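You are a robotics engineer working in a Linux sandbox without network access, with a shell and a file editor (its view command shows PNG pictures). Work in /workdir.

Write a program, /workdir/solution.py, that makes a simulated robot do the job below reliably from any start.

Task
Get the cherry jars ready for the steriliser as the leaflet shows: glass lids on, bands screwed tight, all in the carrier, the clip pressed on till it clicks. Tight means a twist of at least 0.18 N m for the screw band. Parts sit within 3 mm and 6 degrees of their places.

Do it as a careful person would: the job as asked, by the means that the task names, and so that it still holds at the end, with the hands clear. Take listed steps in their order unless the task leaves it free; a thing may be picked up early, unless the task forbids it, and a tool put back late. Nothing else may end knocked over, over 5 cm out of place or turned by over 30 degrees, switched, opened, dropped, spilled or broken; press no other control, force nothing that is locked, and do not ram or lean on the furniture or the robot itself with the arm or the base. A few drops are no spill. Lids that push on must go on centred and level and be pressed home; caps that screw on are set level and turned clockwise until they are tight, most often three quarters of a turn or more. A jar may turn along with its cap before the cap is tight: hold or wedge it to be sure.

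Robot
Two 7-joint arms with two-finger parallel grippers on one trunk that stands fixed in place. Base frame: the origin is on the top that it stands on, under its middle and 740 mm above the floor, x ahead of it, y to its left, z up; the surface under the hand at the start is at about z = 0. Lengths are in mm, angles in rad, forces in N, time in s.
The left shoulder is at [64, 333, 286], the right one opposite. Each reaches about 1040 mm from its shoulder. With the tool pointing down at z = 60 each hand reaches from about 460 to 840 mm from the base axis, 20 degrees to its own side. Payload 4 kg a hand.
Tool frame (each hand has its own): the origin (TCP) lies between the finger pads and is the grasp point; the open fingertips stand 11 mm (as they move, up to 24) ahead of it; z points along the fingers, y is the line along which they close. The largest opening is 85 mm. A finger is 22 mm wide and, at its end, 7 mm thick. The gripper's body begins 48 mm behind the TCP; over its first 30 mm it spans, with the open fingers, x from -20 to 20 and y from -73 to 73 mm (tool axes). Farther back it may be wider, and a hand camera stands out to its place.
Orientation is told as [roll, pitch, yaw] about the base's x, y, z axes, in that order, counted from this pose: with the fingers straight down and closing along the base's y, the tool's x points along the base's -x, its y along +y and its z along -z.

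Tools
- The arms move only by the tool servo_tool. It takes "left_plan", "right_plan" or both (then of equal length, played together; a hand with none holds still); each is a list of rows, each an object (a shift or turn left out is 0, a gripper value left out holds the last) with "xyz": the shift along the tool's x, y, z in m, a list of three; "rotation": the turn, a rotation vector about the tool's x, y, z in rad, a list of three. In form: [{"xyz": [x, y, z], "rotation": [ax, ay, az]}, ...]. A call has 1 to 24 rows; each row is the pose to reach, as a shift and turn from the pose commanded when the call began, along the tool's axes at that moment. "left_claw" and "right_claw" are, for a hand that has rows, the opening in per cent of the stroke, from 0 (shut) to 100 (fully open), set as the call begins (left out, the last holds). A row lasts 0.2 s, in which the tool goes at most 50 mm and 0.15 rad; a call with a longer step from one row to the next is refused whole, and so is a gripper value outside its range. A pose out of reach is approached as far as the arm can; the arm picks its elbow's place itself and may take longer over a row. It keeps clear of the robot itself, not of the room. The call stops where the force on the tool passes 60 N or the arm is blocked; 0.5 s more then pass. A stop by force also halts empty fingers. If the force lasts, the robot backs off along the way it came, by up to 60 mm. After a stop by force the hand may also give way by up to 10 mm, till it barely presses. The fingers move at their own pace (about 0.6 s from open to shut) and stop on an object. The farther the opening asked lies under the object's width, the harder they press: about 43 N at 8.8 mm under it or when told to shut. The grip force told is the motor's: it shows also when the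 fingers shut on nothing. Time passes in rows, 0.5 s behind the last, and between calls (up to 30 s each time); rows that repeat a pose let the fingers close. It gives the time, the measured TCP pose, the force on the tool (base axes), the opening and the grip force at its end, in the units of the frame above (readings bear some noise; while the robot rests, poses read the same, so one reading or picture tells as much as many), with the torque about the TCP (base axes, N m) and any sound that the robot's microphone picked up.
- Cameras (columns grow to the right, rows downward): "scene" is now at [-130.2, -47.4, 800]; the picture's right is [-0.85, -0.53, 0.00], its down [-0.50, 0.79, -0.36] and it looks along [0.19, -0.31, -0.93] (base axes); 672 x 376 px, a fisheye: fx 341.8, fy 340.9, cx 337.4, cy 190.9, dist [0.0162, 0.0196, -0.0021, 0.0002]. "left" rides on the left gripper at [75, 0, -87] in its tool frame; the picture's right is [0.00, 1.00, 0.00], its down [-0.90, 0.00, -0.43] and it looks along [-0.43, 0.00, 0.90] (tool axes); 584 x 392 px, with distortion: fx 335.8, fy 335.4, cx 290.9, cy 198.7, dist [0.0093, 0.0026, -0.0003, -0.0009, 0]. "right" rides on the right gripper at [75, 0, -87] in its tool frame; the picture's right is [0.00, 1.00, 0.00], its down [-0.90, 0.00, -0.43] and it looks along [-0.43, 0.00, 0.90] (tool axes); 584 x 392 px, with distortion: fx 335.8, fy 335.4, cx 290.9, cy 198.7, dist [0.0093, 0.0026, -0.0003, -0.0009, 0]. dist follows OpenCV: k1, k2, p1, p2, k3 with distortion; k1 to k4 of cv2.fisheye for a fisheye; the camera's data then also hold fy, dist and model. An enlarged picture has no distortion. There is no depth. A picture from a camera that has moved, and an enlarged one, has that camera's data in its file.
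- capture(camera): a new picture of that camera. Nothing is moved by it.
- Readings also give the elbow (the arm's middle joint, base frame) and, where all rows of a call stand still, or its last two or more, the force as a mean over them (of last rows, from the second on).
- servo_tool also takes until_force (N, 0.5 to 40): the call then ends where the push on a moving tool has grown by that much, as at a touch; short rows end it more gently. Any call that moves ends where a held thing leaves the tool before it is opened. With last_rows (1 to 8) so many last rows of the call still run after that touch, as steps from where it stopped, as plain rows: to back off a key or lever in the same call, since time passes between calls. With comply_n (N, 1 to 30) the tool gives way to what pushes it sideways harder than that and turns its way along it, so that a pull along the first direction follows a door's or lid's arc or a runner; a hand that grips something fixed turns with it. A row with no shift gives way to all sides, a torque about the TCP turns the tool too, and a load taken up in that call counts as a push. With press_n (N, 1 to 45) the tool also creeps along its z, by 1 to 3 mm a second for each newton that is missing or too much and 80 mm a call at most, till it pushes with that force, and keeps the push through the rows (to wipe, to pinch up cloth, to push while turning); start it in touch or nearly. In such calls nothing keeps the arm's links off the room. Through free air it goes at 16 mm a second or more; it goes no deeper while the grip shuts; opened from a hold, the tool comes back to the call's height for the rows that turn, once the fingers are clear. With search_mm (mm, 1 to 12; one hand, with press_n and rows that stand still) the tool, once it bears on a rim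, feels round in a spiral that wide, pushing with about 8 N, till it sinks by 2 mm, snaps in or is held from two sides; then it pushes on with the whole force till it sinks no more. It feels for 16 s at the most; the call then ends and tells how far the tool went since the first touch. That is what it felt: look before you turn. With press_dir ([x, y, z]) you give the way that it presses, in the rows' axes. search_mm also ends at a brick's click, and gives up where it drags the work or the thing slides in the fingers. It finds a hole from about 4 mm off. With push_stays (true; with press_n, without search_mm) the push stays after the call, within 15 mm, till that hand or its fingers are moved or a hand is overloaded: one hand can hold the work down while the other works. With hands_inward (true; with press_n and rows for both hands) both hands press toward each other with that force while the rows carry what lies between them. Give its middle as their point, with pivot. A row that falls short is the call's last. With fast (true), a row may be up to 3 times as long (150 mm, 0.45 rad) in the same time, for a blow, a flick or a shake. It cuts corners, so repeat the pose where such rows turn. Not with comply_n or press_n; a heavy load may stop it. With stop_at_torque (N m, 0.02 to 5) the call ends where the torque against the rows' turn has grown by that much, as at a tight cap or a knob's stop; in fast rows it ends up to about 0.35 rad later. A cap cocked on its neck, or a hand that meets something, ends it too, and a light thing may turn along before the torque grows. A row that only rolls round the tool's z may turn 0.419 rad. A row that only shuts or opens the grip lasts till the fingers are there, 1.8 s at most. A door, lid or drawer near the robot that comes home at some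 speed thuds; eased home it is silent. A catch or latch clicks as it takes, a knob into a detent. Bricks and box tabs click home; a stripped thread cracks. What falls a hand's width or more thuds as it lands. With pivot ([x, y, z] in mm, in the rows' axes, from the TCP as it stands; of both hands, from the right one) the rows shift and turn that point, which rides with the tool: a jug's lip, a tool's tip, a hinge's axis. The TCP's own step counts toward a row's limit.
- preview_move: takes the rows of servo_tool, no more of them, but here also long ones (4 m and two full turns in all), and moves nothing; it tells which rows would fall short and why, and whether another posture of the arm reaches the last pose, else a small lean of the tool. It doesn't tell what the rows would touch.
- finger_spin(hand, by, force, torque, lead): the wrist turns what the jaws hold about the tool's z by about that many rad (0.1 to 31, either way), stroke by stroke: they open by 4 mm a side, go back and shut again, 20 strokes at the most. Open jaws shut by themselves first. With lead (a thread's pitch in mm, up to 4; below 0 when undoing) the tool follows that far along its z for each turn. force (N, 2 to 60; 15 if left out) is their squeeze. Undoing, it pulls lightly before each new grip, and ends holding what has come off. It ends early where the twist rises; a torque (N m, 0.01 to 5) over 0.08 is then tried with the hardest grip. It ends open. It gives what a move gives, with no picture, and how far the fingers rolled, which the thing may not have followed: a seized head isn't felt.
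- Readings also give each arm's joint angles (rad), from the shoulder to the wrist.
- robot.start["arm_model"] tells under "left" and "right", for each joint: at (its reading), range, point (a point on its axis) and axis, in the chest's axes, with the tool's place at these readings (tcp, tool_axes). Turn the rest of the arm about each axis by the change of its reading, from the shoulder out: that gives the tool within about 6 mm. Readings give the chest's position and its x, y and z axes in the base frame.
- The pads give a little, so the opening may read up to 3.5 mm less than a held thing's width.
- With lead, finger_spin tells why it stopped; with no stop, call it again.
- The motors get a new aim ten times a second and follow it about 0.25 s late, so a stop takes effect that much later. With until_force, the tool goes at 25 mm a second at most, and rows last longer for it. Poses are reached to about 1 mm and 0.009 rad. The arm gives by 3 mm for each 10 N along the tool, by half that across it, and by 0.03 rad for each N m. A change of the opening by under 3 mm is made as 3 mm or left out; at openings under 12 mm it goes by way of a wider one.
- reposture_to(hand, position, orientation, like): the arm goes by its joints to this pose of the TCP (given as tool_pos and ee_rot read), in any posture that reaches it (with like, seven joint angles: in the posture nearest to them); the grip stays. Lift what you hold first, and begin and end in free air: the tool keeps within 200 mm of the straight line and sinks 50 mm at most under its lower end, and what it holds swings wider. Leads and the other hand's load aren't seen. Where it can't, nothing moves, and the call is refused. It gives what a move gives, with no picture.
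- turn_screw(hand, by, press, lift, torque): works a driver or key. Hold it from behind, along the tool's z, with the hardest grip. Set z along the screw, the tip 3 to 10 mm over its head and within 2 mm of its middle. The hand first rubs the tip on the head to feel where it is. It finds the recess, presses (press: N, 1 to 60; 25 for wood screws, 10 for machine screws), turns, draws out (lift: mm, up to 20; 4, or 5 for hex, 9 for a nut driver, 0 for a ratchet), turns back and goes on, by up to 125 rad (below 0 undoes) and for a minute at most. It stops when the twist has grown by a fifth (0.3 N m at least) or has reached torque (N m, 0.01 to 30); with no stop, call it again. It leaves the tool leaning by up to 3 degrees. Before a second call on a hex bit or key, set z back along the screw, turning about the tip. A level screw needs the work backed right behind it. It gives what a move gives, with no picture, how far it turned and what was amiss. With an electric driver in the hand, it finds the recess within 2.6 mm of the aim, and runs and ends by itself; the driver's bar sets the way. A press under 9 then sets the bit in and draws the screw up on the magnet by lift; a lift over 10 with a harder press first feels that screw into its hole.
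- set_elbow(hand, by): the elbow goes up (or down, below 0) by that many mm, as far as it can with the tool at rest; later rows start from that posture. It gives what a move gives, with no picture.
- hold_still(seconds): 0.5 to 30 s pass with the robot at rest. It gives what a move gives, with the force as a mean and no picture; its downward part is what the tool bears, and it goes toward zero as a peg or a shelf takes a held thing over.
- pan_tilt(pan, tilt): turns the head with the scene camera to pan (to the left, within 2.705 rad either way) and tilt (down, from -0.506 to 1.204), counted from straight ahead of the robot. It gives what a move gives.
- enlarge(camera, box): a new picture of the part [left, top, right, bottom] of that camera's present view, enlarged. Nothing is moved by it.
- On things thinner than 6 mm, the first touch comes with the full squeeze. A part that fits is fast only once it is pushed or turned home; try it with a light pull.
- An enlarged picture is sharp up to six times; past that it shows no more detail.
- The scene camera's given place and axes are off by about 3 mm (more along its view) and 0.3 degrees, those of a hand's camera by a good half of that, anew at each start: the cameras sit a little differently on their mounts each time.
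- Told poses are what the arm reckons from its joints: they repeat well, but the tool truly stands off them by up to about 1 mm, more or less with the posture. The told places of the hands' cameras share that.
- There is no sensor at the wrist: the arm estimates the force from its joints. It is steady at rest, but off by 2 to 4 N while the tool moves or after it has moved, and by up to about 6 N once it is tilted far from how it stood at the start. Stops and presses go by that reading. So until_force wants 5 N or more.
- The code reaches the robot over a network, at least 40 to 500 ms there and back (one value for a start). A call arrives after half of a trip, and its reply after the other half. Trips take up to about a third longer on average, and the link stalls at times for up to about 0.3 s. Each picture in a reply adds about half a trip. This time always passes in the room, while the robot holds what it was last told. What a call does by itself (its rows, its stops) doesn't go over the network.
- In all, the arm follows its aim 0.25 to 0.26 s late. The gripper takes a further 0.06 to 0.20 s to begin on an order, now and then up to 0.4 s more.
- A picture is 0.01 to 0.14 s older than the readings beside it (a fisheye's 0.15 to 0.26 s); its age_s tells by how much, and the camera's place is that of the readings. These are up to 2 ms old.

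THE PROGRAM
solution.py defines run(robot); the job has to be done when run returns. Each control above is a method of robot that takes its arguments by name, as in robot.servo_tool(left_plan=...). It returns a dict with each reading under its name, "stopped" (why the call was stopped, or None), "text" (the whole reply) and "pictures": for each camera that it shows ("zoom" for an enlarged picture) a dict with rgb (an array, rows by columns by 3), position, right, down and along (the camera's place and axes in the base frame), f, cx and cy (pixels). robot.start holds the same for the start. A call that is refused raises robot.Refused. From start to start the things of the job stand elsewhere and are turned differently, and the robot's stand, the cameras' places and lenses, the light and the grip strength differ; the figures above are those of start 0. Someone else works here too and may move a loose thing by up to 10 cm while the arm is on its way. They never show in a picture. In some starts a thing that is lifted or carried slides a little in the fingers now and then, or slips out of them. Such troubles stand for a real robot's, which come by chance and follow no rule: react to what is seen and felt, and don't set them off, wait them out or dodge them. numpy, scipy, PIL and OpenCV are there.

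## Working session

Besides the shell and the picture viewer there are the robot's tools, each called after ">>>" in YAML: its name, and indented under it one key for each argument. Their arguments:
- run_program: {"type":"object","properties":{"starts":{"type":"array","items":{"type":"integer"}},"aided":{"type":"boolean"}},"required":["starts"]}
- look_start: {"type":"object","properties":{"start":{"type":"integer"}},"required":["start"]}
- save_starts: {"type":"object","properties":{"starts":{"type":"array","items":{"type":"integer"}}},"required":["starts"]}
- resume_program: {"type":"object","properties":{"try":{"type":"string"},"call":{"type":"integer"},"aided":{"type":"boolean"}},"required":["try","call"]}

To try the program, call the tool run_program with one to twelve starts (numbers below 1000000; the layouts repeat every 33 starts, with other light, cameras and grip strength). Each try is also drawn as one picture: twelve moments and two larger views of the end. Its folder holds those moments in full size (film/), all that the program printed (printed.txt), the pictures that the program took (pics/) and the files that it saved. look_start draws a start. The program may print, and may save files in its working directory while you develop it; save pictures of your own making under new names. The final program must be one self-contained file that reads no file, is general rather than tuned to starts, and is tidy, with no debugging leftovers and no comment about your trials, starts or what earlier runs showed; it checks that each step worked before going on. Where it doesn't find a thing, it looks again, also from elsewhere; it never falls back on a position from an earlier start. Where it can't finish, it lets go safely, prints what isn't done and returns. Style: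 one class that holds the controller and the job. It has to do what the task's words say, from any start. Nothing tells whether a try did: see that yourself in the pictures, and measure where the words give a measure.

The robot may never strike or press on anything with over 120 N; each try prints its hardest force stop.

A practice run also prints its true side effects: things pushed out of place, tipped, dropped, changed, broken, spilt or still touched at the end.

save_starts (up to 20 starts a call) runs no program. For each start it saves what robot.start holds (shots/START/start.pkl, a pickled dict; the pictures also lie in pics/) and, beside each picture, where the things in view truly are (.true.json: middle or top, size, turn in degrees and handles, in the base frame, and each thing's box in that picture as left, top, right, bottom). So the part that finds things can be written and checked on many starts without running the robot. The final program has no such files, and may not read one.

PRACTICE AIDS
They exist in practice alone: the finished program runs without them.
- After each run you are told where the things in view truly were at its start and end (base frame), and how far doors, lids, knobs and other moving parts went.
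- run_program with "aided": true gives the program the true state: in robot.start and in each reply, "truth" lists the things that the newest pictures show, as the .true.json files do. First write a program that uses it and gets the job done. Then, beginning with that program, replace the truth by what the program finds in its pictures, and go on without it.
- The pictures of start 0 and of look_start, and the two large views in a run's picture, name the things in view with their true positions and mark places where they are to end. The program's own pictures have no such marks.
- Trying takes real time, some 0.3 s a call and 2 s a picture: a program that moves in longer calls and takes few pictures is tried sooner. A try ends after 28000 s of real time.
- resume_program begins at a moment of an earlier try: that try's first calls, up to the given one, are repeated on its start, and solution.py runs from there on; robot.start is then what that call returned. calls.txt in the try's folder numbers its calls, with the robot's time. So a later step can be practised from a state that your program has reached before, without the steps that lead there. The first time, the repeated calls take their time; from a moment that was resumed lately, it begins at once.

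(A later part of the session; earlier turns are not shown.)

```bash
cd /workdir && cat src/e_see.py src/e_survey.py
```

```text
    # ------------------------------------------------------------------ pictures

    def look(self, camera):
        """Takes a picture and works out its edges and its colours relative to the table's."""
        view = SimpleNamespace(**self.call("capture", camera=camera)["pictures"][camera])
        view.axes = np.array([view.right, view.down, view.along], float).T
        view.eye = np.array(view.position, float)
        if camera in SIDE:
            view.eye -= self.tool(camera)[1] @ self.mounts[camera]
        arms = [self.balls(hand, self.joints(hand)[None], self.state[hand + "_width"]) for hand in SIDE]
        bases = [(*arm.shoulder[:2], height, 56) for arm in self.arms.values() for height in range(20, 320, 40)]
        mast = [np.c_[np.linspace(start, end, 12), np.full(12, radius - 8)] for start, end, radius in MAST_RODS[:2]]
        view.blocks = np.vstack([bases, *mast] + [np.c_[centres[0], radii] for centres, radii in arms])
        shades = cv2.GaussianBlur(np.log(view.rgb.astype(np.float32) + 10), (0, 0), 0.8)
        view.slopes = [cv2.Sobel(shades, -1, *order, scale=1 / 8) for order in ((1, 0), (0, 1))]
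        tints = cv2.GaussianBlur(shades, (0, 0), 0.7) @ TINTS
        bright = tints[tints[..., 2] > np.median(tints[..., 2])]
        table = np.median(bright[bright[:, 0] < np.quantile(bright[:, 0], 0.05) + 0.05], 0)
        small = tints[::3, ::3] - table
        local = np.zeros_like(small)
        for _ in range(12):
            warm, green, _ = np.moveaxis(small - local, -1, 0)
            same = np.float32((warm < 0.06) & (abs(green) < 0.05) & (small[..., 2] > small[..., 0] - 0.3))[..., None]
            sums = cv2.GaussianBlur(np.dstack([same * small, same]), (0, 0), 4)
            local = sums[..., :3] / (sums[..., 3:] + 0.002)
        warm, green, light = np.moveaxis(tints - table - cv2.resize(local, tints.shape[1::-1]), -1, 0)
        tone = tints[..., 0] - table[0]

        def ramp(value, none, full):
            return np.clip((value - none) / (full - none), 0, 1)

        bare = ramp(warm, 0.15, 0.08) * ramp(light, -1.5, -1.1)
        red = ramp(-green - 0.2 * warm, 0.0, 0.12) * ramp(tone, 0.25, 0.4)
        glare = np.maximum(ramp(light, -0.1, 0.1) * (1 - bare), ramp(shades.min(-1), 5.45, 5.53))
        view.shows = {
            "table": bare, "blue": bare * ramp(tone, 0.13, 0.07), "red": red, "fruit": np.maximum(red, glare),
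            "dark": ramp(light, -0.15, -0.6), "glare": glare,
            "brass": np.maximum(ramp(tone, 0.25, 0.45) * ramp(green, -0.06, 0.0), glare),
            "pale": ramp(tone, 0.14, 0.26) * ramp(tone, 0.8, 0.6) * ramp(light, -0.7, -0.4) * (1 - bare),
            "grey": ramp(warm, 0.05, 0.12) * ramp(tone, 0.6, 0.45),
        }
        return view

    @staticmethod
    def project(view, points):
        """The pixels that show these points."""
        x, y, z = np.moveaxis((points - view.eye) @ view.axes, -1, 0)
        k = view.dist
        if view.model == "fisheye":
            aside = np.hypot(x, y) + 1e-9
            angle = np.arctan2(aside, z)
            scale = angle * np.polyval([*k[3::-1], 1], angle ** 2) / aside
            x, y = x * scale, y * scale
        else:
            x, y = x / np.maximum(z, 1e-3), y / np.maximum(z, 1e-3)
            square = np.minimum(x * x + y * y, 2)
            scale = 1 + square * (k[0] + square * k[1]) + 2 * (k[2] * y + k[3] * x) * (square < 2)
            x, y = x * scale + k[3] * square, y * scale + k[2] * square
        return np.stack([view.f * x + view.cx, view.fy * y + view.cy], -1)

    @staticmethod
    def sample(image, pixels):
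        """The image's values at these pixels; 0 outside it."""
        flat = pixels.reshape(-1, 2).astype(np.float32)
        block = np.pad(flat, ((0, 1000 - len(flat) % 1000), (0, 0))).reshape(-1, 1000, 2)
        values = cv2.remap(image, block, None, cv2.INTER_LINEAR)
        return values.reshape(-1, *image.shape[2:])[:len(flat)].reshape(pixels.shape[:-1] + image.shape[2:])

    def visible(self, view, points):
        """Which points are in the picture with no part of the robot, or of its load, in front."""
        pixels = self.project(view, points)
        seen = ((pixels > 2) & (pixels < np.array(view.rgb.shape[1::-1]) - 3)).all(-1)
        rays = points - view.eye
        lengths = np.linalg.norm(rays, axis=-1)
        for *centre, radius in view.blocks:
            offset = centre - view.eye
            if offset @ offset > (radius + 12) ** 2:
                along = rays @ offset / lengths
                seen &= (offset @ offset - along ** 2 > radius ** 2) | (along > lengths) | (along < 0)
        return seen

    def contrast(self, view, points, tangents):
        """How clearly, from 0 to 1, the picture has an edge through each point along its tangent."""
        pixels = self.project(view, points)
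        way = self.project(view, points + tangents / 2) - pixels
        way /= np.linalg.norm(way, axis=-1, keepdims=True) + 1e-9
        across, down = (self.sample(slope, pixels) for slope in view.slopes)
        strength = np.linalg.norm(across * way[..., 1:] - down * way[..., :1], axis=-1)
        return strength / (strength + 0.1)

    def fit(self, view, edges, origin, axes, spans, step):
        """Shifts and turns a model till its edges lie on the picture's.

        edges are points with tangents in the model's frame, which starts at origin with these axes.
        spans say how far it may shift along them and turn about them; step is the first grid's, in mm.
        Gives the origin, the axes and the mean contrast.
        """
        size = np.linalg.norm(edges[:, :3], axis=1).max()
        spans = np.array(spans, float)
        steps = np.array([1, 1, 1, 1 / size, 1 / size, 1 / size]) * step
        counts = np.ceil(spans / steps)
        for _ in range(4):
            grid = steps * np.array(list(itertools.product(*(np.arange(-n, n + 1) for n in counts))))
            origins = origin + grid[:, :3] @ axes.T
            frames = axes @ Rotation.from_rotvec(grid[:, 3:]).as_matrix()
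            scores = np.concatenate([
                self.contrast(view, origins[i:i + 1000, None] + edges[:, :3] @ frames[i:i + 1000].transpose(0, 2, 1),
                              edges[:, 3:] @ frames[i:i + 1000].transpose(0, 2, 1)).mean(1)
                for i in range(0, len(grid), 1000)])
            origin, axes = origins[scores.argmax()], frames[scores.argmax()]
            steps, counts = steps / 2, 2 * (spans > 0)
        return origin, axes, scores.max()

    def calibrate(self, hand):
        """Finds how the hand's camera sits on its mount from where it shows the open finger pads."""
        view = self.look(hand)
        edges = [np.c_[np.linspace(a, b, 8), np.tile(np.subtract(b, a) / 20, (8, 1))] * [1, side, 1, 1, side, 1]
                 for a, b in PAD_EDGES for side in (1, -1)]
        tcp, axes = self.tool(hand)
        origin = self.fit(view, np.vstack(edges), tcp, axes, (5, 5, 6, 0, 0, 0), 0.6)[0]
        self.mounts[hand] = self.mounts[hand] + (origin - tcp) @ axes

    def rims(self, view, name, foot, axes=np.eye(3)):
        """The edges of a thing with its foot at this place that the camera can see, in the thing's frame."""
        toward = ((view.eye - foot) @ axes)[:2]
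        facing = CIRCLE[:, :2] @ toward / (np.linalg.norm(toward) + 1e-9)
        edges = np.vstack([np.c_[CIRCLE * radius + [0, 0, height], np.cross(UP[:3], CIRCLE)][side * facing > -0.1]
                           for radius, height, side in RIMS[name]])
        return edges[self.visible(view, foot + edges[:, :3] @ axes.T)]

    def likeness(self, view, name, feet, radius, height):
        """How far, from 0 to 1, the colours are those of such a thing standing alone at each of these places."""
        toward = (view.eye - feet) * [1, 1, 0]
        scores = 1.0 * (np.linalg.norm(toward, axis=1) < 1.35 * view.eye[2])
        toward /= np.linalg.norm(toward, axis=1, keepdims=True) + 1e-9
        for colour, size, level, ahead in SIGNS[name]:
            alive = scores > 0.15
            points = (feet + ahead * toward)[alive, None] + CIRCLE[::4] * size + [0, 0, level]
            scores[alive] *= self.sample(view.shows[colour], self.project(view, points)).mean(1)
        alive = scores > 0.15
        outline = feet[alive, None] + CIRCLE[::2] * (radius + 9)
        outline[..., 2] += height * (toward[alive] @ CIRCLE[::2].T < 0)
        seen, backed = self.visible(view, outline), outline[..., 2] > 40
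        rays = outline[backed] - view.eye
        backed[backed] = self.shaded(view, view.eye - rays / rays[:, 2:] * view.eye[2], 0)
        bare, red = (self.sample(view.shows[colour], self.project(view, outline)) for colour in ("table", "red"))
        bare, red = ([np.maximum(bare, 0.9 * backed), red * ~backed] * seen[None]).sum(2) / seen.sum(1).clip(17)
        scores[alive] *= bare ** 2 * (1 - red) ** 2
        scores[alive] *= self.visible(view, feet[alive] + [0, 0, height])
        return scores * alive

    def place(self, view, name, foot, span):
        """Where, within this span of a place, the foot of an upright thing is, and how clear its edges are."""
        edges = self.rims(view, name, foot)
        if len(edges) < 24:
            return foot, 0.0
        step = 1.2 * np.linalg.norm(foot - view.eye) / view.f
        return self.fit(view, edges, foot, np.eye(3), (span, span, 0, 0, 0, 0), step)[::2]

    def spot(self, view, name, foot, span):
        """Where, within this span of a place, a close picture shows an upright thing; None if it doesn't."""
        foot, contrast = self.place(view, name, self.place(view, name, foot, span)[0], 1)
        return foot if contrast > TOPS[name][0] and self.colouring(view, name, foot) > TOPS[name][1] else None

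    def colouring(self, view, name, foot):
        """The share of a thing's top that has the right colour or gleams."""
        colour, radius, height = TOPS[name][2:]
        pixels = self.project(view, foot + CIRCLE * radius + [0, 0, height])
        return self.sample(np.maximum(view.shows[colour], view.shows["glare"]), pixels).mean()

    def spot_held(self, view, hand, name):
        """The foot of the part between the fingers and its tilt about their closing line; None if it doesn't show."""
        kind, (tcp, axes), (yaw, lean) = KINDS[name], self.tool(hand), self.pose(hand)[3:]
        level = Rotation.from_euler("z", yaw).as_matrix()
        nip = tcp + kind.depth * axes[:, 2] - [0, 0, 3 * abs(lean)]
        edges = self.rims(view, name, nip - [0, 0, kind.nip], level) - [0, 0, kind.nip, 0, 0, 0]
        nip, turned, contrast = self.fit(view, edges, nip, level, (3.5, 1, 11, 0, 0.1 * (name != "lid"), 0), 0.7)
        foot = nip - kind.nip * turned[:, 2]
        heights = np.arange(kind.nip % 25, kind.height, 25)
        view.blocks = np.vstack([view.blocks, [(*(foot + [0, 0, height]), kind.width / 2 + 2) for height in heights]])
        return (foot, np.arcsin(turned[:, 2] @ level[:, 0])) if contrast > 0.4 else None

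    def spot_carrier(self, view, place, span, turn):
        """Where the carrier with all it holds is, within this span and turn of a place; None if it doesn't show."""
        foot, count, best = np.r_[place[:2], 0], 1 + int(turn / 0.5), (0.3, None)
        step = min(2, 1.5 * np.linalg.norm(foot - view.eye) / view.f)
        for angle in place[2] + np.arange(count) * 2 * turn / count:
            axes, edges, past = Rotation.from_euler("z", angle).as_matrix(), [], SimpleNamespace(**vars(view))
            for ring, spot in sorted(zip(self.rings, RING_SPOTS), key=lambda pair: not pair[0].holds):
                seat = spot + [0, 0, ring.seat]
                edges.append(self.rims(past, self.top(ring), foot + axes @ seat, axes) + np.r_[seat, 0, 0, 0])
                if ring.holds:
                    past.blocks = np.vstack([past.blocks, [(*(foot + axes @ spot)[:2], z, 29) for z in (25, 45, 65)]])
            edges = np.vstack([*edges, self.rims(past, "carrier", foot, axes)])
            if len(edges) > 40:
                found, axes, contrast = self.fit(view, edges, foot, axes, (span, span, 0, 0, 0, turn / count), step)
                if contrast > best[0]:
                    best = contrast, np.r_[found[:2], np.arctan2(axes[1, 0], axes[0, 0])]
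        return best[1]

    @staticmethod
    def top(ring):
        """What shows from above in a ring."""
        return ("ring", "mouth", "lid", "band")[len(ring.holds)]

    # ------------------------------------------------------------------ the survey

    def survey(self, thorough=False):
        """Parks both arms and finds everything on the table, looking again from elsewhere for what is missing."""
        for hand in SIDE:
            self.park(hand)
            self.grip(hand, 85)
            if not self.mounts[hand].any():
                self.calibrate(hand)
        views = [self.look(hand) for hand in SIDE] + self.look_round()
        self.read_table(views)
        for swing, hand in itertools.product(VANTAGES, ("right", "left")):
            if not (self.missing() or thorough and swing == VANTAGES[0]):
                break
            if self.send(hand, self.posture(hand, self.park_pose(hand, swing)[None])[0]):
                views += [self.look(hand)] + self.look_round()
                self.read_table(views)
        if self.carrier is None:
            raise RuntimeError("the carrier is nowhere to be seen")

    def look_round(self):
        views = []
        for pan, tilt in ((-1.4, 1.2), (0.0, 1.0), (1.4, 1.2)):
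            self.call("pan_tilt", pan=pan, tilt=tilt)
            views.append(self.look("scene"))
        return views

    def wanted(self, name):
        """How many parts of this kind have yet to go to the carrier."""
        if name == "clip":
            return int(not self.clip_on)
        return sum(name not in ring.holds for ring in self.rings)

    def missing(self):
        return self.carrier is None or len(self.loose) < sum(map(self.wanted, KINDS))

    def read_table(self, views):
        """Works out from these views what stands where."""
        seen = [self.visible(view, CELLS) for view in views]
        tables, blues, greys = (np.array([self.sample(view.shows[colour], self.project(view, CELLS)) * mask
                                          for view, mask in zip(views, seen)]) for colour in ("table", "blue", "grey"))
        bare, from_head = tables.max(0), [view.model == "fisheye" for view in views]
        patches = cv2.morphologyEx((blues.max(0) > 0.6).astype(np.uint8), cv2.MORPH_OPEN, np.ones((2, 2)))
        _, labels, stats, _ = cv2.connectedComponentsWithStats(patches)
        top = CELLS[labels == 1 + stats[1:, cv2.CC_STAT_AREA].argmax()]
        self.table = cv2.minAreaRect(top[:, :2].astype(np.float32))
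        known, self.carrier = self.carrier, None
        self.loose, self.leaflets, self.clutter = [], [], []
        self.find_leaflets(bare, tables[from_head].max(0), greys[from_head].max(0))
        self.find_carrier(views, known)
        self.find_parts(views)
        self.find_clutter(views, (bare < 0.3) & self.on_table(CELLS, 15), seen)

    def on_table(self, points, inset):
        """Which points lie at least this far inside the table's edges."""
        middle, size, degrees = self.table
        axes = Rotation.from_euler("z", degrees, degrees=True).as_matrix()[:2, :2]
        return (np.abs((points[..., :2] - middle) @ axes) < np.array(size) / 2 - inset).all(-1)

    def shaded(self, view, points, within):
        """Which points lie in or behind something that is known to stand on the table."""
        rays = view.eye - points
        way = points[:, None] + (rays / rays[:, 2:])[:, None] * np.arange(0, 280, 14)[:, None]
        return (self.distance(way) < within).any(1)

    def find_leaflets(self, bare, table, paper):
        """From the head, leaflets show as long straight lines with bare table in front and paper behind."""
        deep, wide = np.meshgrid(np.arange(0, 900, CELL), np.arange(-1100, 1101, CELL), indexing="ij")
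        lines = []
        _, size, degrees = self.table
        across = self.wrap(2 * np.radians(degrees + 90 * (size[0] > size[1]))) / 2
        for facing in across + np.arange(-0.2, 0.21, 0.02):
            c, s = np.cos(facing), np.sin(facing)
            places = np.stack([deep * c - wide * s, deep * s + wide * c], -1)
            gaps, front, face = (self.sample(chart, (places - CELLS[0, 0, :2]) / CELL) for chart in (bare, table, paper))
            scores = self.on_table(places, 90) * np.prod([
                cv2.blur(np.roll(chart, -rows, 0), (31, 1))
                for chart, rows in ((front, -1), (face * (1 - front), 1), (face * (1 - front), 12))], 0)
            for row, column in np.argwhere((scores > 0.15) & (scores == cv2.dilate(scores, np.ones((21, 41))))):
                ends = np.flatnonzero(np.r_[1, gaps[row:row + 4, 1:-1].mean(0), 1] > 0.7)
                first = ends[ends < column].max(initial=max(column - 32, 0))
                last = ends[ends > column].min(initial=min(column + 32, len(wide.T) - 1))
                if last - first > 37:
                    lines.append((scores[row, column], *places[row, [first, last]].mean(0), facing, (last - first) * CELL / 2))
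        for _, *leaflet in sorted(lines, reverse=True):
            if all(np.hypot(leaflet[0] - x, leaflet[1] - y) > 500 for x, y, _, _ in self.leaflets):
                self.leaflets.append(leaflet)

    def sightings(self, views, name, radius, height):
        """Places that look like such a thing, each with its rating and the view that shows it."""
        cells = CELLS[self.on_table(CELLS, 0)]
        feet = np.vstack([cells + [dx, dy, 0] for dx in (0, CELL / 2) for dy in (0, CELL / 2)])
        found = []
        for view in views:
            scores = self.likeness(view, name, feet, radius, height)
            scores[scores > 0] *= ~self.shaded(view, feet[scores > 0] + [0, 0, height], -8)
            for _ in range(6):
                foot = feet[scores.argmax()]
                if scores.max() <= 0:
                    break
                scores[np.linalg.norm(feet - foot, axis=1) < radius] = 0
                foot, contrast = self.place(view, name, foot, 7)
                found.append((contrast * self.likeness(view, name, foot[None], radius, height)[0], foot, view))
        return found

    def find_carrier(self, views, known):
        """Finds the carrier, and how it is turned unless it still stands where it was known to be."""
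        rating, foot, view = max(self.sightings(views, "carrier", 87, 11), key=lambda found: found[0], default=(0,) * 3)
        if known is not None and (rating < 0.08 or np.linalg.norm(foot[:2] - known[:2]) < 14):
            self.carrier = known
        elif rating >= 0.08:
            self.set_carrier(self.spot_carrier(view, foot, 2, np.pi))

    def set_carrier(self, place):
        """Takes note of the carrier's place and turn, if they were found."""
        if place is not None:
            self.carrier = place
            for ring, spot in zip(self.rings, Rotation.from_euler("z", place[2]).apply(RING_SPOTS)):
                ring.at = place[:2] + spot[:2]
        return place is not None

    def find_parts(self, views):
        """Keeps the best sightings, as many of each kind as the job still needs."""
        found = [(rating * 0.6 ** len(self.missed(name, foot)), name, foot, view)
                 for name, kind in KINDS.items() if self.wanted(name)
                 for rating, foot, view in self.sightings(views, name, kind.radius, kind.height)]
        self.found = found
        for rating, name, foot, view in sorted(found, key=lambda sighting: -sighting[0]):
            free = not self.shaded(view, foot + [[0, 0, KINDS[name].nip]], -8)[0] and all(
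                np.linalg.norm(foot - part.at) > KINDS[name].radius + KINDS[part.kind].radius - 12 for part in self.loose)
            if rating > 0.25 and free and sum(part.kind == name for part in self.loose) < self.wanted(name):
                self.loose.append(SimpleNamespace(kind=name, shape=name, at=foot, heading=0.0, rating=rating))

    def find_clutter(self, views, covered, seen):
        """Whatever else covers the table becomes cylinders, as high as no view sees the table through them."""
        points = CELLS[covered]
        covered[covered] = np.any([mask[covered] & ~self.shaded(view, points, 6) for view, mask in zip(views, seen)], 0)
        depths = cv2.distanceTransform(cv2.morphologyEx(covered.astype(np.uint8), cv2.MORPH_OPEN, np.ones((2, 2))),
                                       cv2.DIST_L2, 5)
        points, depths = CELLS[depths > 0], depths[depths > 0]
        levels = np.arange(10.0, 231, 10)
        above = points[:, None] + levels[:, None] * UP[:3]
        clear = np.any([self.sample(view.shows["table"], self.project(view, above)) * self.visible(view, above) > 0.6
                        for view in views], 0)
        tops = np.where(clear.any(1), levels[clear.argmax(1)], levels[-1])
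        while depths.any():
            centre, radius = points[depths.argmax()], (depths.max() + 1.2) * CELL
            inside = np.linalg.norm(points - centre, axis=1) < radius - 4
            self.clutter.append((*centre[:2], radius, tops[inside].max() + 10))
            depths[inside] = 0
```

```bash
cd /workdir && cat src/f_job.py; cat dev/build.sh dev/watch.py dev/x_turn.py
```

```text
    # ------------------------------------------------------------------ the job

    def run(self):
        try:
            self.survey()
            for name in ("jar", "lid", "band"):
                self.fetch(name)
            for ring in self.rings:
                self.screw(ring)
            self.sounds.clear()
            self.fetch("clip")
            self.press_clip()
        except (RuntimeError, self.robot.Refused) as trouble:
            undone = [f"{self.wanted(name)} {name}(s) to put in place" for name in KINDS if self.wanted(name)]
            undone += [f"{sum(not ring.tight for ring in self.rings)} band(s) to tighten", "the clip to press on"]
            print(f"Not finished: {trouble}. Left to do: {', '.join(undone)}.")
        for hand in SIDE:
            self.let_go(hand)

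    def let_go(self, hand):
        """Sets down whatever the hand still holds, and takes it clear."""
        width = self.state[hand + "_width"]
        if width > 5 and self.state[hand + "_gripper_force"] > 10:
            self.feel(hand, self.pose(hand) * (1 - UP))
            self.grip(hand, width + 12)
        self.rise(hand, 250)

    def fetch(self, name):
        """Brings all parts of this kind to their places."""
        fruitless = 0
        for _ in range(30):
            plan = self.approach(name)
            if plan is None:
                fruitless += 1
                if fruitless > 3:
                    break
                self.misses.clear()
                self.survey(thorough=True)
            elif plan.part.shape in FALLEN:
                self.turn_over(plan)
            elif not self.sight(plan):
                self.start_over(name, plan.take)
            elif plan.part.shape in FALLEN or not self.plan_lift(plan):
                continue
            elif not self.take(plan):
                self.start_over(name, plan.take)
            elif not self.put(plan):
                self.start_over(name, plan.put)
            if not self.wanted(name):
                return
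        raise RuntimeError(f"a {name} could not be found, reached or seated")

    def start_over(self, name, pose):
        self.misses.append((name, pose))
        self.survey()

    def approach(self, name):
        """Takes a hand above a part of this kind and gives the plan for it, or None.

        A part that no hand can bring to its place in one go is moved to a handier spot first.
        """
        parts = sorted((part for part in self.loose if part.kind == name),
                       key=lambda part: np.linalg.norm(part.at[:2] - self.carrier[:2]))
        goals = [self.post_goal()] if name == "clip" else [
            self.ring_goal(name, ring) for ring in self.rings if len(ring.holds) == list(KINDS).index(name)]
        for plan in itertools.chain(
                *(self.plan_carries(part, goals, LEANS) for part in parts if part.shape in KINDS),
                *(self.plan_carries(part, self.table_goals(part), FALLEN[part.shape].turns)
                  for part in parts if part.shape in FALLEN),
                *(self.plan_carries(part, self.table_goals(part), RELAY_LEANS) for part in parts)):
            whole = np.vstack([self.line(plan.entry, plan.take), plan.path, plan.put])
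            if self.send(plan.hand, plan.q) and self.reachable(plan.hand, whole):
                return plan
        return None

    def sight(self, plan):
        """Looks at the part and its neighbours from close by. Tells whether it is still there."""
        hand, part = plan.hand, plan.part
        self.move(hand, plan.take + UP * (HOVER + 35 * min(plan.take[4], 0)), 45.0, **{hand + "_claw": (KINDS[part.kind].width + 20) / 0.85})
        view = self.look(hand)
        for other in sorted(self.loose, key=lambda other: np.linalg.norm(other.at - part.at))[:4]:
            foot = self.spot(view, other.kind, other.at, 24)
            if foot is not None:
                other.at = foot
            elif other is part:
                return False
        plan.take = self.grip_pose(part.kind, part.at, *plan.take[3:])
        return True

    def take(self, plan):
        """Grips the part. Tells whether it is between the fingers."""
        hand, name = plan.hand, plan.part.kind
        height = min(self.pose(hand)[2], plan.take[2] + HOVER - 10)
        self.move(hand, np.r_[plan.take[:2], height, plan.take[3:]], **{hand + "_claw": (KINDS[name].width + 20) / 0.85})
        if any(self.feel(hand, plan.take) < 3 for _ in range(2)):
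            self.grip(hand, 0)
            if self.holds(hand, name):
                return True
            self.grip(hand, KINDS[name].width + 20)
        return False

    def turn_over(self, plan):
        """Sets a fallen part down on a free spot, tipped as planned, and looks how it has come to rest."""
        hand, name = plan.hand, plan.part.kind
        if not self.take(plan):
            self.misses.append((name, plan.take))
        elif self.follow(hand, plan.path):
            self.bring_back(plan)
        else:
            self.feel(hand, plan.put - UP * 12)
            self.grip(hand, KINDS[name].width + 20)
        self.survey()

    def bring_back(self, plan):
        """Returns the part along its path if the hand still holds it, and opens the fingers."""
        hand, name = plan.hand, plan.part.kind
        if self.holds(hand, name):
            nearest = np.linalg.norm(plan.path[:, :3] - self.pose(hand)[:3], axis=1).argmin()
            back = plan.path[nearest::-1]
            self.move(hand, back[0])
            self.follow(hand, back[back[:, 2] > plan.take[2] + 30])
            self.feel(hand, self.pose(hand) * (1 - UP))
        else:
            self.dropped = True
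        self.grip(hand, KINDS[name].width + 12)

    def put(self, plan):
        """Carries the part to its goal and seats it there, or else brings it back. Tells whether it is seated."""
        hand, part, goal = plan.hand, plan.part, plan.goal
        stopped = self.follow(hand, plan.path)
        for _ in range(3):
            pose = None if stopped or not self.holds(hand, part.kind) else self.aim(plan)
            if pose is None:
                break
            if self.seat(hand, pose, 7):
                pose = self.pose(hand)
                self.grip(hand, KINDS[part.kind].width + 12)
                self.rise(hand, pose[2] + HOVER)
                if self.confirm(hand, part, goal):
                    return True
                self.feel(hand, pose)
                self.grip(hand, 0)
            stopped = self.rise(hand, plan.path[-1, 2]) or self.move(hand, plan.path[-1])
        self.bring_back(plan)
        return False

    def aim(self, plan):
        """The pose that seats the held part, from a picture of it and its goal; None if there is none."""
        hand, name, goal = plan.hand, plan.part.kind, plan.goal
        view = self.look(hand)
        held = self.spot_held(view, hand, name)
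        if held is None:
            return None
        if goal.foot[2] > 0:
            if not (self.find_top(view, goal.ring) if name in ("lid", "band") else
                    self.set_carrier(self.spot_carrier(view, self.carrier, 16, 0.12))):
                return None
            goal.foot[:2] = goal.ring.at if goal.ring else self.carrier[:2]
        (foot, tilt), (tcp, axes), here = held, self.tool(hand), self.pose(hand)
        pose = here - [0, 0, 0, 0, tilt * (abs(tilt) > 0.025)]
        pose[:3] = goal.foot - self.frame(pose) @ axes.T @ (foot - tcp)
        above = np.r_[pose[:2], here[2], pose[3:]]
        path = np.vstack([self.line(here, above), self.line(above, pose)])
        room = self.rehearse(hand, self.joints(hand)[None], path[None], KINDS[name].width + 4,
                             [plan.part, goal.ring], grace=3)[0]
        return pose if room[0] > 0 and self.reachable(hand, path) and not self.move(hand, above) else None

    def find_top(self, view, ring):
        """Finds the top of what stands in a ring, and with it the carrier. Tells whether it shows."""
        foot = self.spot(view, self.top(ring), np.r_[ring.at, ring.seat], 16)
        return foot is not None and self.set_carrier(self.carrier + np.r_[foot[:2] - ring.at, 0])

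    def seat(self, hand, pose, slack):
        """Lowers the held part till it touches, and shifts it a little while it does so too early."""
        for nudge in NUDGES:
            goal = pose + np.r_[self.frame(pose)[:2, :2] @ nudge, 0, 0, 0]
            if any(nudge):
                self.rise(hand, self.pose(hand)[2] + 4)
                self.move(hand, np.r_[goal[:2], self.pose(hand)[2:]])
            short = self.feel(hand, goal - UP * 14)
            if short < 14 + slack:
                return short > 1.5
        return False

    def confirm(self, hand, part, goal):
        """Looks whether the part sits at its goal, and takes note if so."""
        for _ in range(2):
            foot = self.spot(self.look(hand), part.kind.replace("jar", "mouth"), goal.foot, 8)
            if foot is not None and np.linalg.norm(foot - goal.foot) < 6:
                break
            self.rise(hand, self.pose(hand)[2] + 25)
        else:
            return False
        part.at = foot
        if goal.foot[2] > 0:
            self.loose = [other for other in self.loose if other is not part]
            self.clip_on = goal.ring is None
        if goal.ring:
            goal.ring.holds.append(part.kind)
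            goal.ring.seat = goal.foot[2]
        return True

    def screw(self, ring):
        for _ in range(5):
            if ring.tight or self.run_down(ring) and self.tighten(ring):
                return
            self.survey(thorough=True)
        raise RuntimeError("a band could not be screwed tight")

    def run_down(self, ring):
        """Turns a band down its thread, stroke by stroke. Tells whether its height shows that it is down."""
        tops = (top for leans in STROKE_LEANS for top in self.plan_strokes(ring, leans))
        top = next((top for top in tops if self.send(top.hand, top.q) and self.reachable(top.hand, top.path)), None)
        if top is None or not self.find_top(self.look(top.hand), ring):
            return False
        hand, (yaw, lean) = top.hand, top.grip[3:]
        touch = np.r_[ring.at, BAND_DOWN + KINDS["band"].height + 11 * abs(lean), yaw, lean]
        touch[:3] -= self.tip(36) * self.frame(touch)[:, 2]
        for attempt in range(3):
            self.rise(hand, touch[2] + 18)
            self.move(hand, touch + UP * 18, **{hand + "_claw": 36 / 0.85})
            high = self.feel(hand, touch - UP * 8) - 8
            self.rise(hand, touch[2] + 18)
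            self.grip(hand, 64)
            if not 1.5 < high < 10 or attempt == 2:
                break
            self.feel(hand, self.grip_pose("band", np.r_[ring.at, BAND_DOWN + high], yaw, lean))
            self.roll(hand, -top.half)
            strokes = int(np.ceil((high / PITCH * np.pi + 0.7) / top.half))
            for left in reversed(range(strokes)):
                self.grip(hand, 0)
                self.roll(hand, 2 * top.half, press_n=10)
                self.grip(hand, 64)
                self.move(hand, self.grip_pose("band", np.r_[ring.at, BAND_DOWN + high * left / strokes], yaw - top.half, lean))
                self.roll(hand, -top.half * (2 if left else 1))
        self.rise(hand, top.entry[2])
        ring.seat = BAND_DOWN + np.clip(high, 0, 6)
        return abs(high) <= 2.5

    def tighten(self, ring):
        """Twists a band tight while the other hand holds the jar. Tells whether it is, and stands in its ring."""
        for plan in itertools.chain(*(self.plan_twists(ring, leans) for leans in STROKE_LEANS)):
            top, hold = plan.top, plan.hold
            hand, helper = top.hand, OTHER[top.hand]
            approach = np.vstack([self.line(hold.entry, hold.back), self.line(hold.back, hold.grip)])
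            if self.send(hand, top.q) and self.travel(helper, hold.q) and self.reachable(helper, approach):
                break
        else:
            return False
        if not self.find_top(self.look(hand), ring):
            return False
        offset = np.r_[ring.at - top.grip[:2], 0, 0, 0]
        grip, lift = top.grip + offset, plan.lift + offset
        self.grip(helper, 70)
        self.move(hand, grip + UP * 35, **{hand + "_claw": 64 / 0.85})
        if self.feel(hand, grip) < 3:
            self.grip(hand, 0)
        if self.holds(hand, "band") and not self.follow(hand, lift):
            if all(self.feel(helper, pose + offset) < 4 for pose in (hold.back, hold.grip)):
                ring.tight = self.twist(hand, helper)
                self.grip(helper, 70)
                self.move(helper, hold.back + offset, 20.0)
            self.move(helper, hold.entry + offset)
        if plan.shift[2] and self.holds(hand, "band"):
            self.move(hand, grip + UP * plan.shift[2])
            self.seat(hand, grip, 12)
        self.grip(hand, 64)
        self.rise(hand, top.entry[2])
        self.move(hand, top.entry)
        self.park(helper)
        foot = self.spot(self.look(hand), "band", np.r_[ring.at, BAND_DOWN], 8)
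        return ring.tight and foot is not None and np.linalg.norm(foot[:2] - ring.at) < 5

    def twist(self, hand, helper):
        """Shuts the helper on the jar and turns the band till the arms bear the torque. Tells whether they do."""
        def torques():
            return np.array([self.state[hand + "_wrist_torque"][2], -self.state[helper + "_wrist_torque"][2]])

        idle = torques()
        self.grip(helper, 0)
        for _ in range(10):
            if not (self.holds(hand, "band") and self.holds(helper, "jar")):
                break
            for _ in range(14):
                self.roll(hand, TIGHT_STROKE / 7)
                borne = torques() - idle
                if borne.mean() > TIGHT_TORQUE and borne.min() > TIGHT_TORQUE / 2:
                    return True
            self.grip(hand, 64)
            self.roll(hand, -2 * TIGHT_STROKE)
            self.grip(hand, 0)
        return False

    def press_clip(self):
        """Presses on the clip's knob with the shut fingers, harder and harder till it is heard to click."""
        clip, options = KINDS["clip"], []
        for hand, lean in itertools.product(SIDE, (0, 0.15, -0.15)):
            poses = np.array([(*self.carrier[:2], clip.seat + clip.height, yaw, lean) for yaw in YAWS])
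            poses[:, :3] -= self.tip(0) * self.frame(poses)[..., 2]
            rooms, entries = self.rate_columns(hand, poses, 40, [])
            for room, pose, q in zip(rooms, poses, self.posture(hand, entries)):
                if room > 0:
                    cost = 50 / (room + 2) + 60 * abs(lean) + np.abs(q - self.joints(hand)).sum()
                    options.append((cost, hand, pose, q))
        for _, hand, pose, q in sorted(options, key=lambda option: option[0])[:30:6]:
            foot = self.send(hand, q) and self.spot(self.look(hand), "clip", np.r_[self.carrier[:2], clip.seat], 16)
            if not np.any(foot):
                self.survey()
                continue
            pose[:2] += foot[:2] - self.carrier[:2]
            self.move(hand, pose + UP * 20, **{hand + "_claw": 0})
            if abs(self.feel(hand, pose - UP * 10) - 11) < 5:
                for force in (15, 25, 35, 45):
                    if not self.clicked():
                        self.follow(hand, np.tile(self.pose(hand), (5, 1)), press_n=force)
                if not self.clicked():
                    self.move(hand, self.pose(hand) - UP * GIVE * 11, 0.7)
            self.rise(hand, FREE_Z)
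            self.grip(hand, 85)
            if self.clicked():
                return
        raise RuntimeError("the clip did not click")

    def clicked(self):
        return any(re.search("snap|click", sound) for sound in self.sounds)


def run(robot):
    JarPacker(robot).run()
#!/bin/bash
# build.sh aided|log|final
cd /workdir
case $1 in
 aided) cat src/a_head.py src/b_kin.py src/c_plan.py src/d_move.py src/f_job.py dev/log.py dev/aided.py > solution.py;;
 log) cat src/*.py dev/log.py dev/watch.py > solution.py;;
 final) cat src/*.py > solution.py;;
esac
python -c "import ast;ast.parse(open('/workdir/solution.py').read())"
HH={'jar':78,'lid':14,'band':21,'clip':28,'carrier':113}; NM['jar carrier']='carrier'
ABORT=True
class Dev(Logged):
    def near(self,name,foot):
        name=name.replace('mouth','jar')
        T=[(np.r_[t['centre'][:2],t['centre'][2]-HH[name]/2]-foot,t['tilt'],t['yaw']) for t in self.truth if NM.get(t['name'])==name]
        if not T: return None
        d,tilt,yaw=min(T,key=lambda t:np.linalg.norm(t[0])); return d.round(1).tolist(),tilt,yaw
    def read_table(self,views):
        t=_time.process_time(); super().read_table(views)
        self.say('TABLE',len(views),f'{_time.process_time()-t:.0f}s','car',None if self.carrier is None else self.carrier.round(2),[(p.kind,p.at[:2].round().tolist(),round(float(getattr(p,'rating',0)),2)) for p in self.loose],np.round(self.leaflets,2).tolist(),len(self.clutter))
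    def survey(self,*a,**k):
        self.say('EVENT survey',sys._getframe(1).f_code.co_name); super().survey(*a,**k)
        odd=[t for t in self.all.values() if t[3]>8]; self.say('ODD',odd)
        if odd and ABORT: raise RuntimeError('odd '+str(odd))
    def call(self,c,**a):
        r=super().call(c,**a)
        if c=='capture':
            if a['camera']=='left' and 'survey'==sys._getframe(3).f_code.co_name or 'survey'==sys._getframe(2).f_code.co_name and a['camera']=='left': self.all={}
            self.all.update({str(t):t for t in self.tr(*KINDS)})
        for t in r.get('truth') or []:
            if 'leaflet' in t['name'] or 'carrier' in t['name']:
                o=self.was.setdefault(t['name'],t['centre'])
                if np.linalg.norm(np.subtract(o,t['centre']))>1.5: self.say('EVENT moved',t['name'],o,t['centre']); self.was[t['name']]=t['centre']
        return r
    all={}; was={}
    def spot(self,view,name,foot,span):
        r=super().spot(view,name,foot,span); f,c=self.place(view,name,self.place(view,name,foot,span)[0] if r is None else r,1)
        if c>0: self.say('SPOT',sys._getframe(1).f_code.co_name,name,'NONE' if r is None else 'ok',f'con {c:.2f} col {self.colouring(view,name,f):.2f}','moved',(f-foot)[:2].round(1).tolist(),'true',self.near(name,f))
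        return r
    def spot_held(self,view,hand,name):
        r=super().spot_held(view,hand,name); self.say('HELD',name,'NONE' if r is None else (round(float(np.degrees(r[1])),1),'true',self.near(name,r[0]))); return r
    def spot_carrier(self,view,place,*a):
        r=super().spot_carrier(view,place,*a); self.say('CARRIER','NONE' if r is None else ((r-place).round(2).tolist(),round(float(np.degrees(r[2])-90)%120,1),'true',self.near('carrier',r*[1,1,0]))); return r
def _wrap(n):
    def f(self,*a,**k):
        r=getattr(super(Dev,self),n)(*a,**k)
        self.say('RESULT' if r else 'EVENT fail',n,*([a[0].part.kind] if a and hasattr(a[0],'part') else []),self.tr('band','jar') if n in('tighten',) else ''); return r
    setattr(Dev,n,f)
for _n in('sight','take','put','seat','confirm','run_down','tighten','twist'): _wrap(_n)

ABORT=False
def run(robot):
    j=Dev(robot); j.survey(); rng=np.random.default_rng(int(robot.start['left_tool_pos'][0]*10))
    for k in('jar','lid','band'): FALLEN['fake '+k]=SHAPES['fake '+k]=SimpleNamespace(**vars(FALLEN['upturned '+k]))
    FALLEN['fake band'].turns=[(-0.6,0.97)]; FALLEN['upturned band'].turns=FALLEN['upturned band'].turns[:1]; FALLEN['fake lid'].nip=18
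    for name in('lid','band','jar'):
        p=min((p for p in j.loose if p.kind==name),key=lambda p:np.linalg.norm(p.at-[320,-100,0])); p.shape='fake '+name; further=True
        for step in range(6):
            plan=None
            for plan in itertools.chain(j.plan_carries(p,j.table_goals(p),FALLEN[p.shape].turns),j.plan_carries(p,j.table_goals(p),RELAY_LEANS)):
                if j.send(plan.hand,plan.q) and j.reachable(plan.hand,np.vstack([j.line(plan.entry,plan.take),plan.path,plan.put])): break
            else: j.say('EVENT noplan',p.shape); break
            j.turn_over(plan)
            T=[t for t in j.all.values() if t[0]==name]; t=min(T,key=lambda t:np.hypot(*(t[1][:2]-plan.goal.foot[:2]))-200*(t[3]>8))
            turned=plan.put[4]-plan.take[4]
            head=plan.put[3]+np.pi*((turned<0)+p.shape.startswith('upt')) if turned else p.heading+plan.put[3]-plan.take[3]
            j.say('EVENT turned',p.shape,plan.take[4],plan.put[4],'->',t,'off',(t[1][:2]-plan.goal.foot[:2]).round(),'head',round(float(j.wrap(head)),2))
            at=np.r_[t[1][:2],0.]; j.loose=[o for o in j.loose if np.linalg.norm(o.at-at)>45]; j.clutter=[c for c in j.clutter if np.hypot(*(c[:2]-at[:2]))>70]
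            p=SimpleNamespace(kind=name,shape=name,at=at,heading=head); j.loose.append(p)
            if t[3]<8:
                if step: break
                p.shape='fake '+name; continue
            p.shape=('lying ' if t[3]<135 else 'upturned ')+name; n=0
            for _ in range(30):
                hand=plan.hand; pose=j.grip_pose(name,at+np.r_[rng.normal(0,6,2),0],rng.uniform(0,7),rng.choice([0,0,0,.17,-.17,.33,-.33]))
                room,e=j.rate_columns(hand,pose[None],72,[p])
                if room[0]>0 and j.send(hand,j.posture(hand,e)[0]):
                    j.move(hand,pose+UP*(HOVER+35*min(pose[4],0)),**{hand+'_claw':(KINDS[name].width+20)/.85}); j.look(hand); j.say('CLOSE',j.n,p.shape,round(float(head),3),*at[:2]); n+=1
                    if n==3: break
            if p.shape.startswith('lying') and further: p.heading+=np.pi; further=False
```

```bash
cd /workdir && cat dev/log.py dev/off.py dev/show.py dev/ev.sh dev/mock.py dev/mockall.sh dev/data.py; tail -35 solution.py | head -5
```

```text
# ---- development logging ----
import pickle, sys, time as _time
NM={'cherry jar':'jar','glass lid':'lid','screw band':'band','spring clip':'clip'}
class Logged(JarPacker):
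    def __init__(self,robot):
        self.log=open('log.txt','w'); self.n=0; self.truth=[]; self.shots=[]
        if 'arm_model' not in robot.start: robot.start['arm_model']=pickle.load(open('/workdir/shots/16/start.pkl','rb'))['arm_model']
        super().__init__(robot)
    def say(self,*a): print(*a,file=self.log,flush=True)
    def call(self,control,**a):
        f=sys._getframe(1); names=[]
        while f and len(names)<7: names.append(f.f_code.co_name); f=f.f_back
        names='<'.join(n for n in names if n not in('<genexpr>','run','<module>','_run_code','follow','move','f','call'))
        self.n+=1
        try: r=super().call(control,**a)
        except self.robot.Refused as e:
            self.say(self.n,names,control,'REFUSED',e); self.n-=0; raise
        if r.get('truth'): self.truth=r['truth']
        h=a.get('hand') or ('left' if 'left_plan' in a else 'right' if 'right_plan' in a else None)
        ex=[l.split(';')[0][:160] for l in r['text'].split('\n') if l and not l.startswith(('left_','right_','time','chest','head','left joints','right joints','stops so far'))]
        op={k:(round(v,1) if isinstance(v,float) else v) for k,v in a.items() if not k.endswith('_plan') and k not in('hand','position','like','orientation')}
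        if control=='capture':
            p=dict(r['pictures'][a['camera']]); p['rgb']=cv2.imencode('.jpg',p['rgb'],[1,96])[1]
            pickle.dump(dict(n=self.n,who=names,cam=a['camera'],pic=p,truth=r.get('truth'),s={k:v for k,v in self.state.items() if k not in('pictures','arm_model','truth','text')}),open('shots.pkl','ab'))
            self.say(self.n,names,'PIC',a['camera'])
        elif h and control!='preview_move':
            s=self.state; self.say(self.n,f"{s['time']:.0f}s",names,h[0].upper(),len(a.get(h+'_plan',[])),op,s[h+'_tool_pos'],s[h+'_ee_rot'],'F',s[h+'_force'],'Tz',s[h+'_wrist_torque'][2],s[OTHER[h]+'_wrist_torque'][2],'w',s[h+'_width'],'q3',s[h+'_joint angles'][2],ex or '')
        else: self.say(self.n,names,control,op,ex)
        return r
    def tr(self,*names):
        return [(t['name'].split()[-1],t['centre'],t['yaw'],t['tilt']) for t in self.truth if NM.get(t['name']) in names]
def run(robot):
    Dev(robot).run()
"""offline JarPacker fed with recorded shots"""
import sys; sys.path.insert(0,'/workdir/dev')
from data import *; from mt import mont
exec(''.join(open(f).read() for f in sorted(glob.glob('/workdir/src/*.py'))))
ST=pickle.load(open('/workdir/shots/16/start.pkl','rb'))
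class Off(JarPacker):
    def __init__(j): super().__init__(SimpleNamespace(start=ST,Refused=KeyError)); j.queue=[]
    def call(j,c,**a):
        if c!='capture': return {'stopped':None,'text':''}
        s=j.queue.pop(0); j.state.update({k:v for k,v in s['s'].items() if k.startswith(('left_','right_'))})
        for h in SIDE: j.aims[h]=j.tool(h)
        return {'pictures':{a['camera']:s['pic']}}
    def view(j,s): j.queue=[s]; return j.look(s['cam'])
def runs(pat='023_*'):
    """yields (name, calibrated Off, shots)"""
    for d in sorted(glob.glob('/workdir/runs/'+pat)):
        S=list(shots(os.path.basename(d))); j=Off()
        if not S: continue
        for h in SIDE:
            j.queue=[next(s for s in S if s['cam']==h and s['s'][h+'_width']>84)]; j.calibrate(h)
        yield os.path.basename(d),j,S
"""show.py RUN cols w n1 n2 ... : montage of logged pictures (RUN may change by run:n)"""
import sys; sys.path.insert(0,'/workdir/dev')
from data import *; from mt import mont
run,cols,w=sys.argv[1],int(sys.argv[2]),int(sys.argv[3]); ims=[];lab=[]; C={}
for a in sys.argv[4:]:
    if ':' in a: run,a=a.split(':')
    if run not in C: C[run]={s['n']:s for s in load(run)}
    s=C[run][int(a)]; ims.append(pic(s)['rgb']); lab.append(f"{run[-4:]} {a} {s['who'][5:22]}")
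mont(ims,cols,w,labels=lab)
#!/bin/bash
# ev.sh RUNPAT [n] : first n unusual events per run
for f in /workdir/runs/$1/log.txt; do echo "== $f"; grep -n -e EVENT -e NONE -e 'left the tool' -e heard -e REFUSED -e 'its limit' -e 'ODD \[(' -e 'out of reach' -e blocked $f | grep -v -e 'survey run' -e 'SPOT sight' -e 'EVENT survey' | head -${2:-10} | cut -c1-${3:-210}; done
"""kinematic mock: runs the whole job with truth perception; reports plans, routes, least margins"""
import sys,time,pickle,json,glob; sys.path.insert(0,'/workdir/dev')
exec(''.join(open(f).read() for f in sorted(glob.glob('/workdir/src/*.py'))))
from plotl import things
NM={'cherry jar':'jar','glass lid':'lid','screw band':'band','spring clip':'clip'}
class Mock(JarPacker):
    def __init__(j,s,seed=0):
        st=pickle.load(open(f'/workdir/shots/{s}/start.pkl','rb')); super().__init__(SimpleNamespace(start=st,Refused=KeyError)); j.out=[]; j.t=0; j.nrep=0; j.rng=np.random.default_rng(seed)
        for h in SIDE: j.aims[h]=tuple(v[0] for v in j.chain(h,j.joints(h)[None])[2:]); j.setq(h,j.joints(h))
        for t in things(s):
            c=np.array(t['centre']); a=np.radians(t['yaw'])
            if t['name'] in NM: j.loose.append(j.mk(NM[t['name']],c))
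            if t['name']=='jar carrier':
                if seed: a=j.rng.uniform(0,7)
                j.set_carrier(np.r_[c[:2],a+np.pi/2])
            if t['name']=='jar leaflet':
                f=a+np.pi/2; d=np.array([np.cos(f),np.sin(f)]); w=np.array([-d[1],d[0]]); j.leaflets+=[(*(c[:2]-96.5*d),f,220),(*(c[:2]-96.5*d+800*w),f,225)]
                j.table=(c[:2]-290*d+400*w,(820,1800),np.degrees(f))
        if s==5: j.loose.append(j.mk('lid',[182,-445]))
        if s==27: j.loose.append(j.mk('lid',[270,-609]))
        if seed:
            for p in j.loose:
                for _ in range(20):
                    n=p.at+np.r_[j.rng.uniform(-60,60,2),0]
                    if j.distance(n[None]+[0,0,5],[p])[0]>KINDS[p.kind].radius+12: p.at=n; break
        j.clutter=[UNSEEN]
    def mk(j,k,c): return SimpleNamespace(kind=k,shape=k,heading=0.,at=np.r_[c[:2],0.])
    def setq(j,h,q):
        _,_,p,R=j.chain(h,q[None]); j.state.update({h+'_joint angles':q,h+'_tool_pos':p[0],h+'_ee_rot':Rotation.from_matrix(R[0]@DOWN).as_euler('xyz')})
    def call(j,c,**a):
        r={'stopped':None,'text':''}
        if c=='reposture_to': j.t+=2+2*np.abs(j.joints(a['hand'])-a['like']).max(); j.nrep+=1; j.setq(a['hand'],np.array(a['like']))
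        if c=='servo_tool':
            h='left' if 'left_plan' in a else 'right'; p,R=j.aims[h]; q=j.joints(h)[None]; last=(np.zeros(3),np.eye(3))
            for row in a[h+'_plan']:
                d=np.array(row.get('xyz',[0,0,0]))*1000; T=Rotation.from_rotvec(row.get('rotation',[0,0,0])).as_matrix(); w=Rotation.from_matrix(last[1].T@T).as_rotvec()
                assert np.linalg.norm(d-last[0])<=50.01 and (np.linalg.norm(w)<=0.15 or (np.linalg.norm(d-last[0])<1e-3 and np.abs(w[:2]).max()<1e-4 and abs(w[2])<0.419)),('step',d-last[0],w); last=(d,T)
                A=R@T; q,e=j.pursue(h,q,np.r_[p+R@d,np.arctan2(-A[0,1],A[1,1]),np.arctan2(A[2,0],-A[2,2])][None],4); j.t+=0.2
                lim=j.arms[h].limits
                if e[0]>0.02 or (q<lim[:,0]).any() or (q>lim[:,1]).any(): j.out.append('LIMIT:'+sys._getframe(2).f_code.co_name+sys._getframe(3).f_code.co_name); break
            j.t+=0.8; j.setq(h,q[0])
            if h+'_claw' in a: j.state[h+'_width']=a[h+'_claw']*.85 or j.w
            if 'press_n' in a: j.sounds.append('snap')
        return r
    def survey(j,thorough=False):
        for h in SIDE: j.park(h)
        if not j.clutter: j.out.append('SURVEY<'+sys._getframe(1).f_code.co_name)
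        j.clutter=[]
    def look(j,c): return None
    def spot(j,v,name,foot,span): return foot
    def spot_carrier(j,v,place,*a): return place
    def spot_held(j,v,hand,name):
        k=KINDS[name]; p,R=j.tool(hand); return p+R[:,2]*k.depth-[0,0,k.nip+3*abs(j.pose(hand)[4])],0.
    def feel(j,h,pose):
        f=sys._getframe(1); n=f.f_code.co_name; d={'seat':14,'press_clip':11}.get(n,0)
        if n=='run_down' and j.state[h+'_width']<40: d=8+6.5*(f.f_locals['attempt']==0)
        super().feel(h,pose+UP*d); return d
    def twist(j,h,o): j.roll(h,2*TIGHT_STROKE); return True
    def take(j,p):
        j.w=KINDS[p.part.kind].width
        j.out.append(('~' if p.goal.foot[2]==0 else '')+f'{p.part.kind[0]}{p.hand[0].upper()}'+(f'{p.take[4]:+.1f}' if p.take[4] else '')+(f'h{p.path[:,2].max():.0f}' if p.path[:,2].max()>225 else '')); return super().take(p)
    def plan_twists(j,ring,leans):
        for p in super().plan_twists(ring,leans):
            j.out.append(f'T{p.top.hand[0]}{p.top.grip[4] or ""}:{np.round(p.shift).astype(int).tolist() if p.shift[0] else p.shift[2]}/{p.hold.room:.0f}{"-" if p.hold.grip[4]<0 else ""}'); yield p
    def plan_route(j,*a):
        r=super().plan_route(*a)
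        if r is None: j.out.append('noroute')
        return r
if __name__=='__main__':
    for s in map(int,sys.argv[1:]):
        t0=time.time(); j=Mock(s%33,s//33); j.run(); print(s,' '.join(j.out),f'| {j.t:.0f}s cpu{time.time()-t0:.0f}',flush=True)
#!/bin/bash
cd /workdir; export OMP_NUM_THREADS=1; a=${1:-0}; b=${2:-32}
(python dev/mock.py $(seq $a 2 $b) > /tmp/a.txt 2>&1 &  python dev/mock.py $(seq $((a+1)) 2 $b) > /tmp/b.txt 2>&1; wait); cat /tmp/a.txt /tmp/b.txt
"""datasets: every item = dict(pic,truth,who,cam,run,s)"""
import sys,glob,pickle,json,os; sys.path.insert(0,'/workdir/dev')
import numpy as np,cv2
from sh import load,pic
from plotl import things
os.chdir('/workdir')
NM={'cherry jar':'jar','glass lid':'lid','screw band':'band','spring clip':'clip','jar carrier':'carrier'}
H={'jar':78,'lid':14,'band':21,'clip':28,'carrier':113}
def shots(pat='023_*',who=None):
    for d in sorted(glob.glob('/workdir/runs/'+pat)):
        if not os.path.exists(d+'/shots.pkl'): continue
        for s in load(os.path.basename(d)):
            if who and not any(w in s['who'] for w in who): continue
            s['pic']=pic(s); s['run']=os.path.basename(d); yield s
def starts():
    for k in range(33):
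        st=pickle.load(open(f'shots/{k}/start.pkl','rb'))
        for c in('scene','left','right'): yield dict(pic=st['pictures'][c],truth=things(k),who='start',cam=c,run=f's{k}',s=st,n=0)
def surveys():
    for d in sorted(glob.glob('/workdir/runs/021_*')):
        S=pickle.load(open(d+'/survey.pkl','rb'))
        for c,p in S['pics']: yield dict(pic=p,truth=S['truth'],who='survey',cam=c,run=os.path.basename(d),n=0)
def feet(s,name):
    T=s['truth']; T=T.values() if isinstance(T,dict) else T
    return [np.r_[t['centre'][:2],t['centre'][2]-H[name]/2,t['yaw'],t.get('tilt',0)] for t in T if NM.get(t['name'])==name]
def proj(p,P):
    d=(P-np.array(p['position']))@np.array([p['right'],p['down'],p['along']]).T
    x,y,z=d[...,0],d[...,1],d[...,2]; k=p.get('dist',[0]*5)
    if p.get('model')=='fisheye':
        r=np.hypot(x,y)+1e-9; t=np.arctan2(r,z); t2=t*t; s=t*(1+t2*(k[0]+t2*(k[1]+t2*(k[2]+t2*k[3]))))/r; x,y=x*s,y*s
    else:
        z=np.maximum(z,1); x,y=x/z,y/z; r2=np.minimum(x*x+y*y,4); s=1+r2*(k[0]+r2*k[1])
        x,y=x*s+2*k[2]*x*y+k[3]*(r2+2*x*x),y*s+k[2]*(r2+2*y*y)+2*k[3]*x*y
    return np.stack([p['f']*x+p['cx'],p.get('fy',p['f'])*y+p['cy']],-1)
def samp(im,uv,border=np.nan):
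    sh=uv.shape[:-1]; u=uv.reshape(-1,2).astype(np.float32); n=len(u); m=-n%1000
    u=np.pad(u,((0,m),(0,0))).reshape(-1,1000,2)
    o=cv2.remap(im.astype(np.float32),u,None,cv2.INTER_LINEAR,borderMode=cv2.BORDER_CONSTANT,borderValue=(border,)*4)
    return o.reshape(n+m,-1)[:n].reshape(*sh,-1)
def circ(c,r,z,n=48):
    a=np.arange(n)*2*np.pi/n; return np.c_[c[0]+r*np.cos(a),c[1]+r*np.sin(a),np.full(n,c[2]+z)]
        r=getattr(super(Dev,self),n)(*a,**k)
        self.say('RESULT' if r else 'EVENT fail',n,*([a[0].part.kind] if a and hasattr(a[0],'part') else []),self.tr('band','jar') if n in('tighten',) else ''); return r
    setattr(Dev,n,f)
for _n in('sight','take','put','seat','confirm','run_down','tighten','twist'): _wrap(_n)
```

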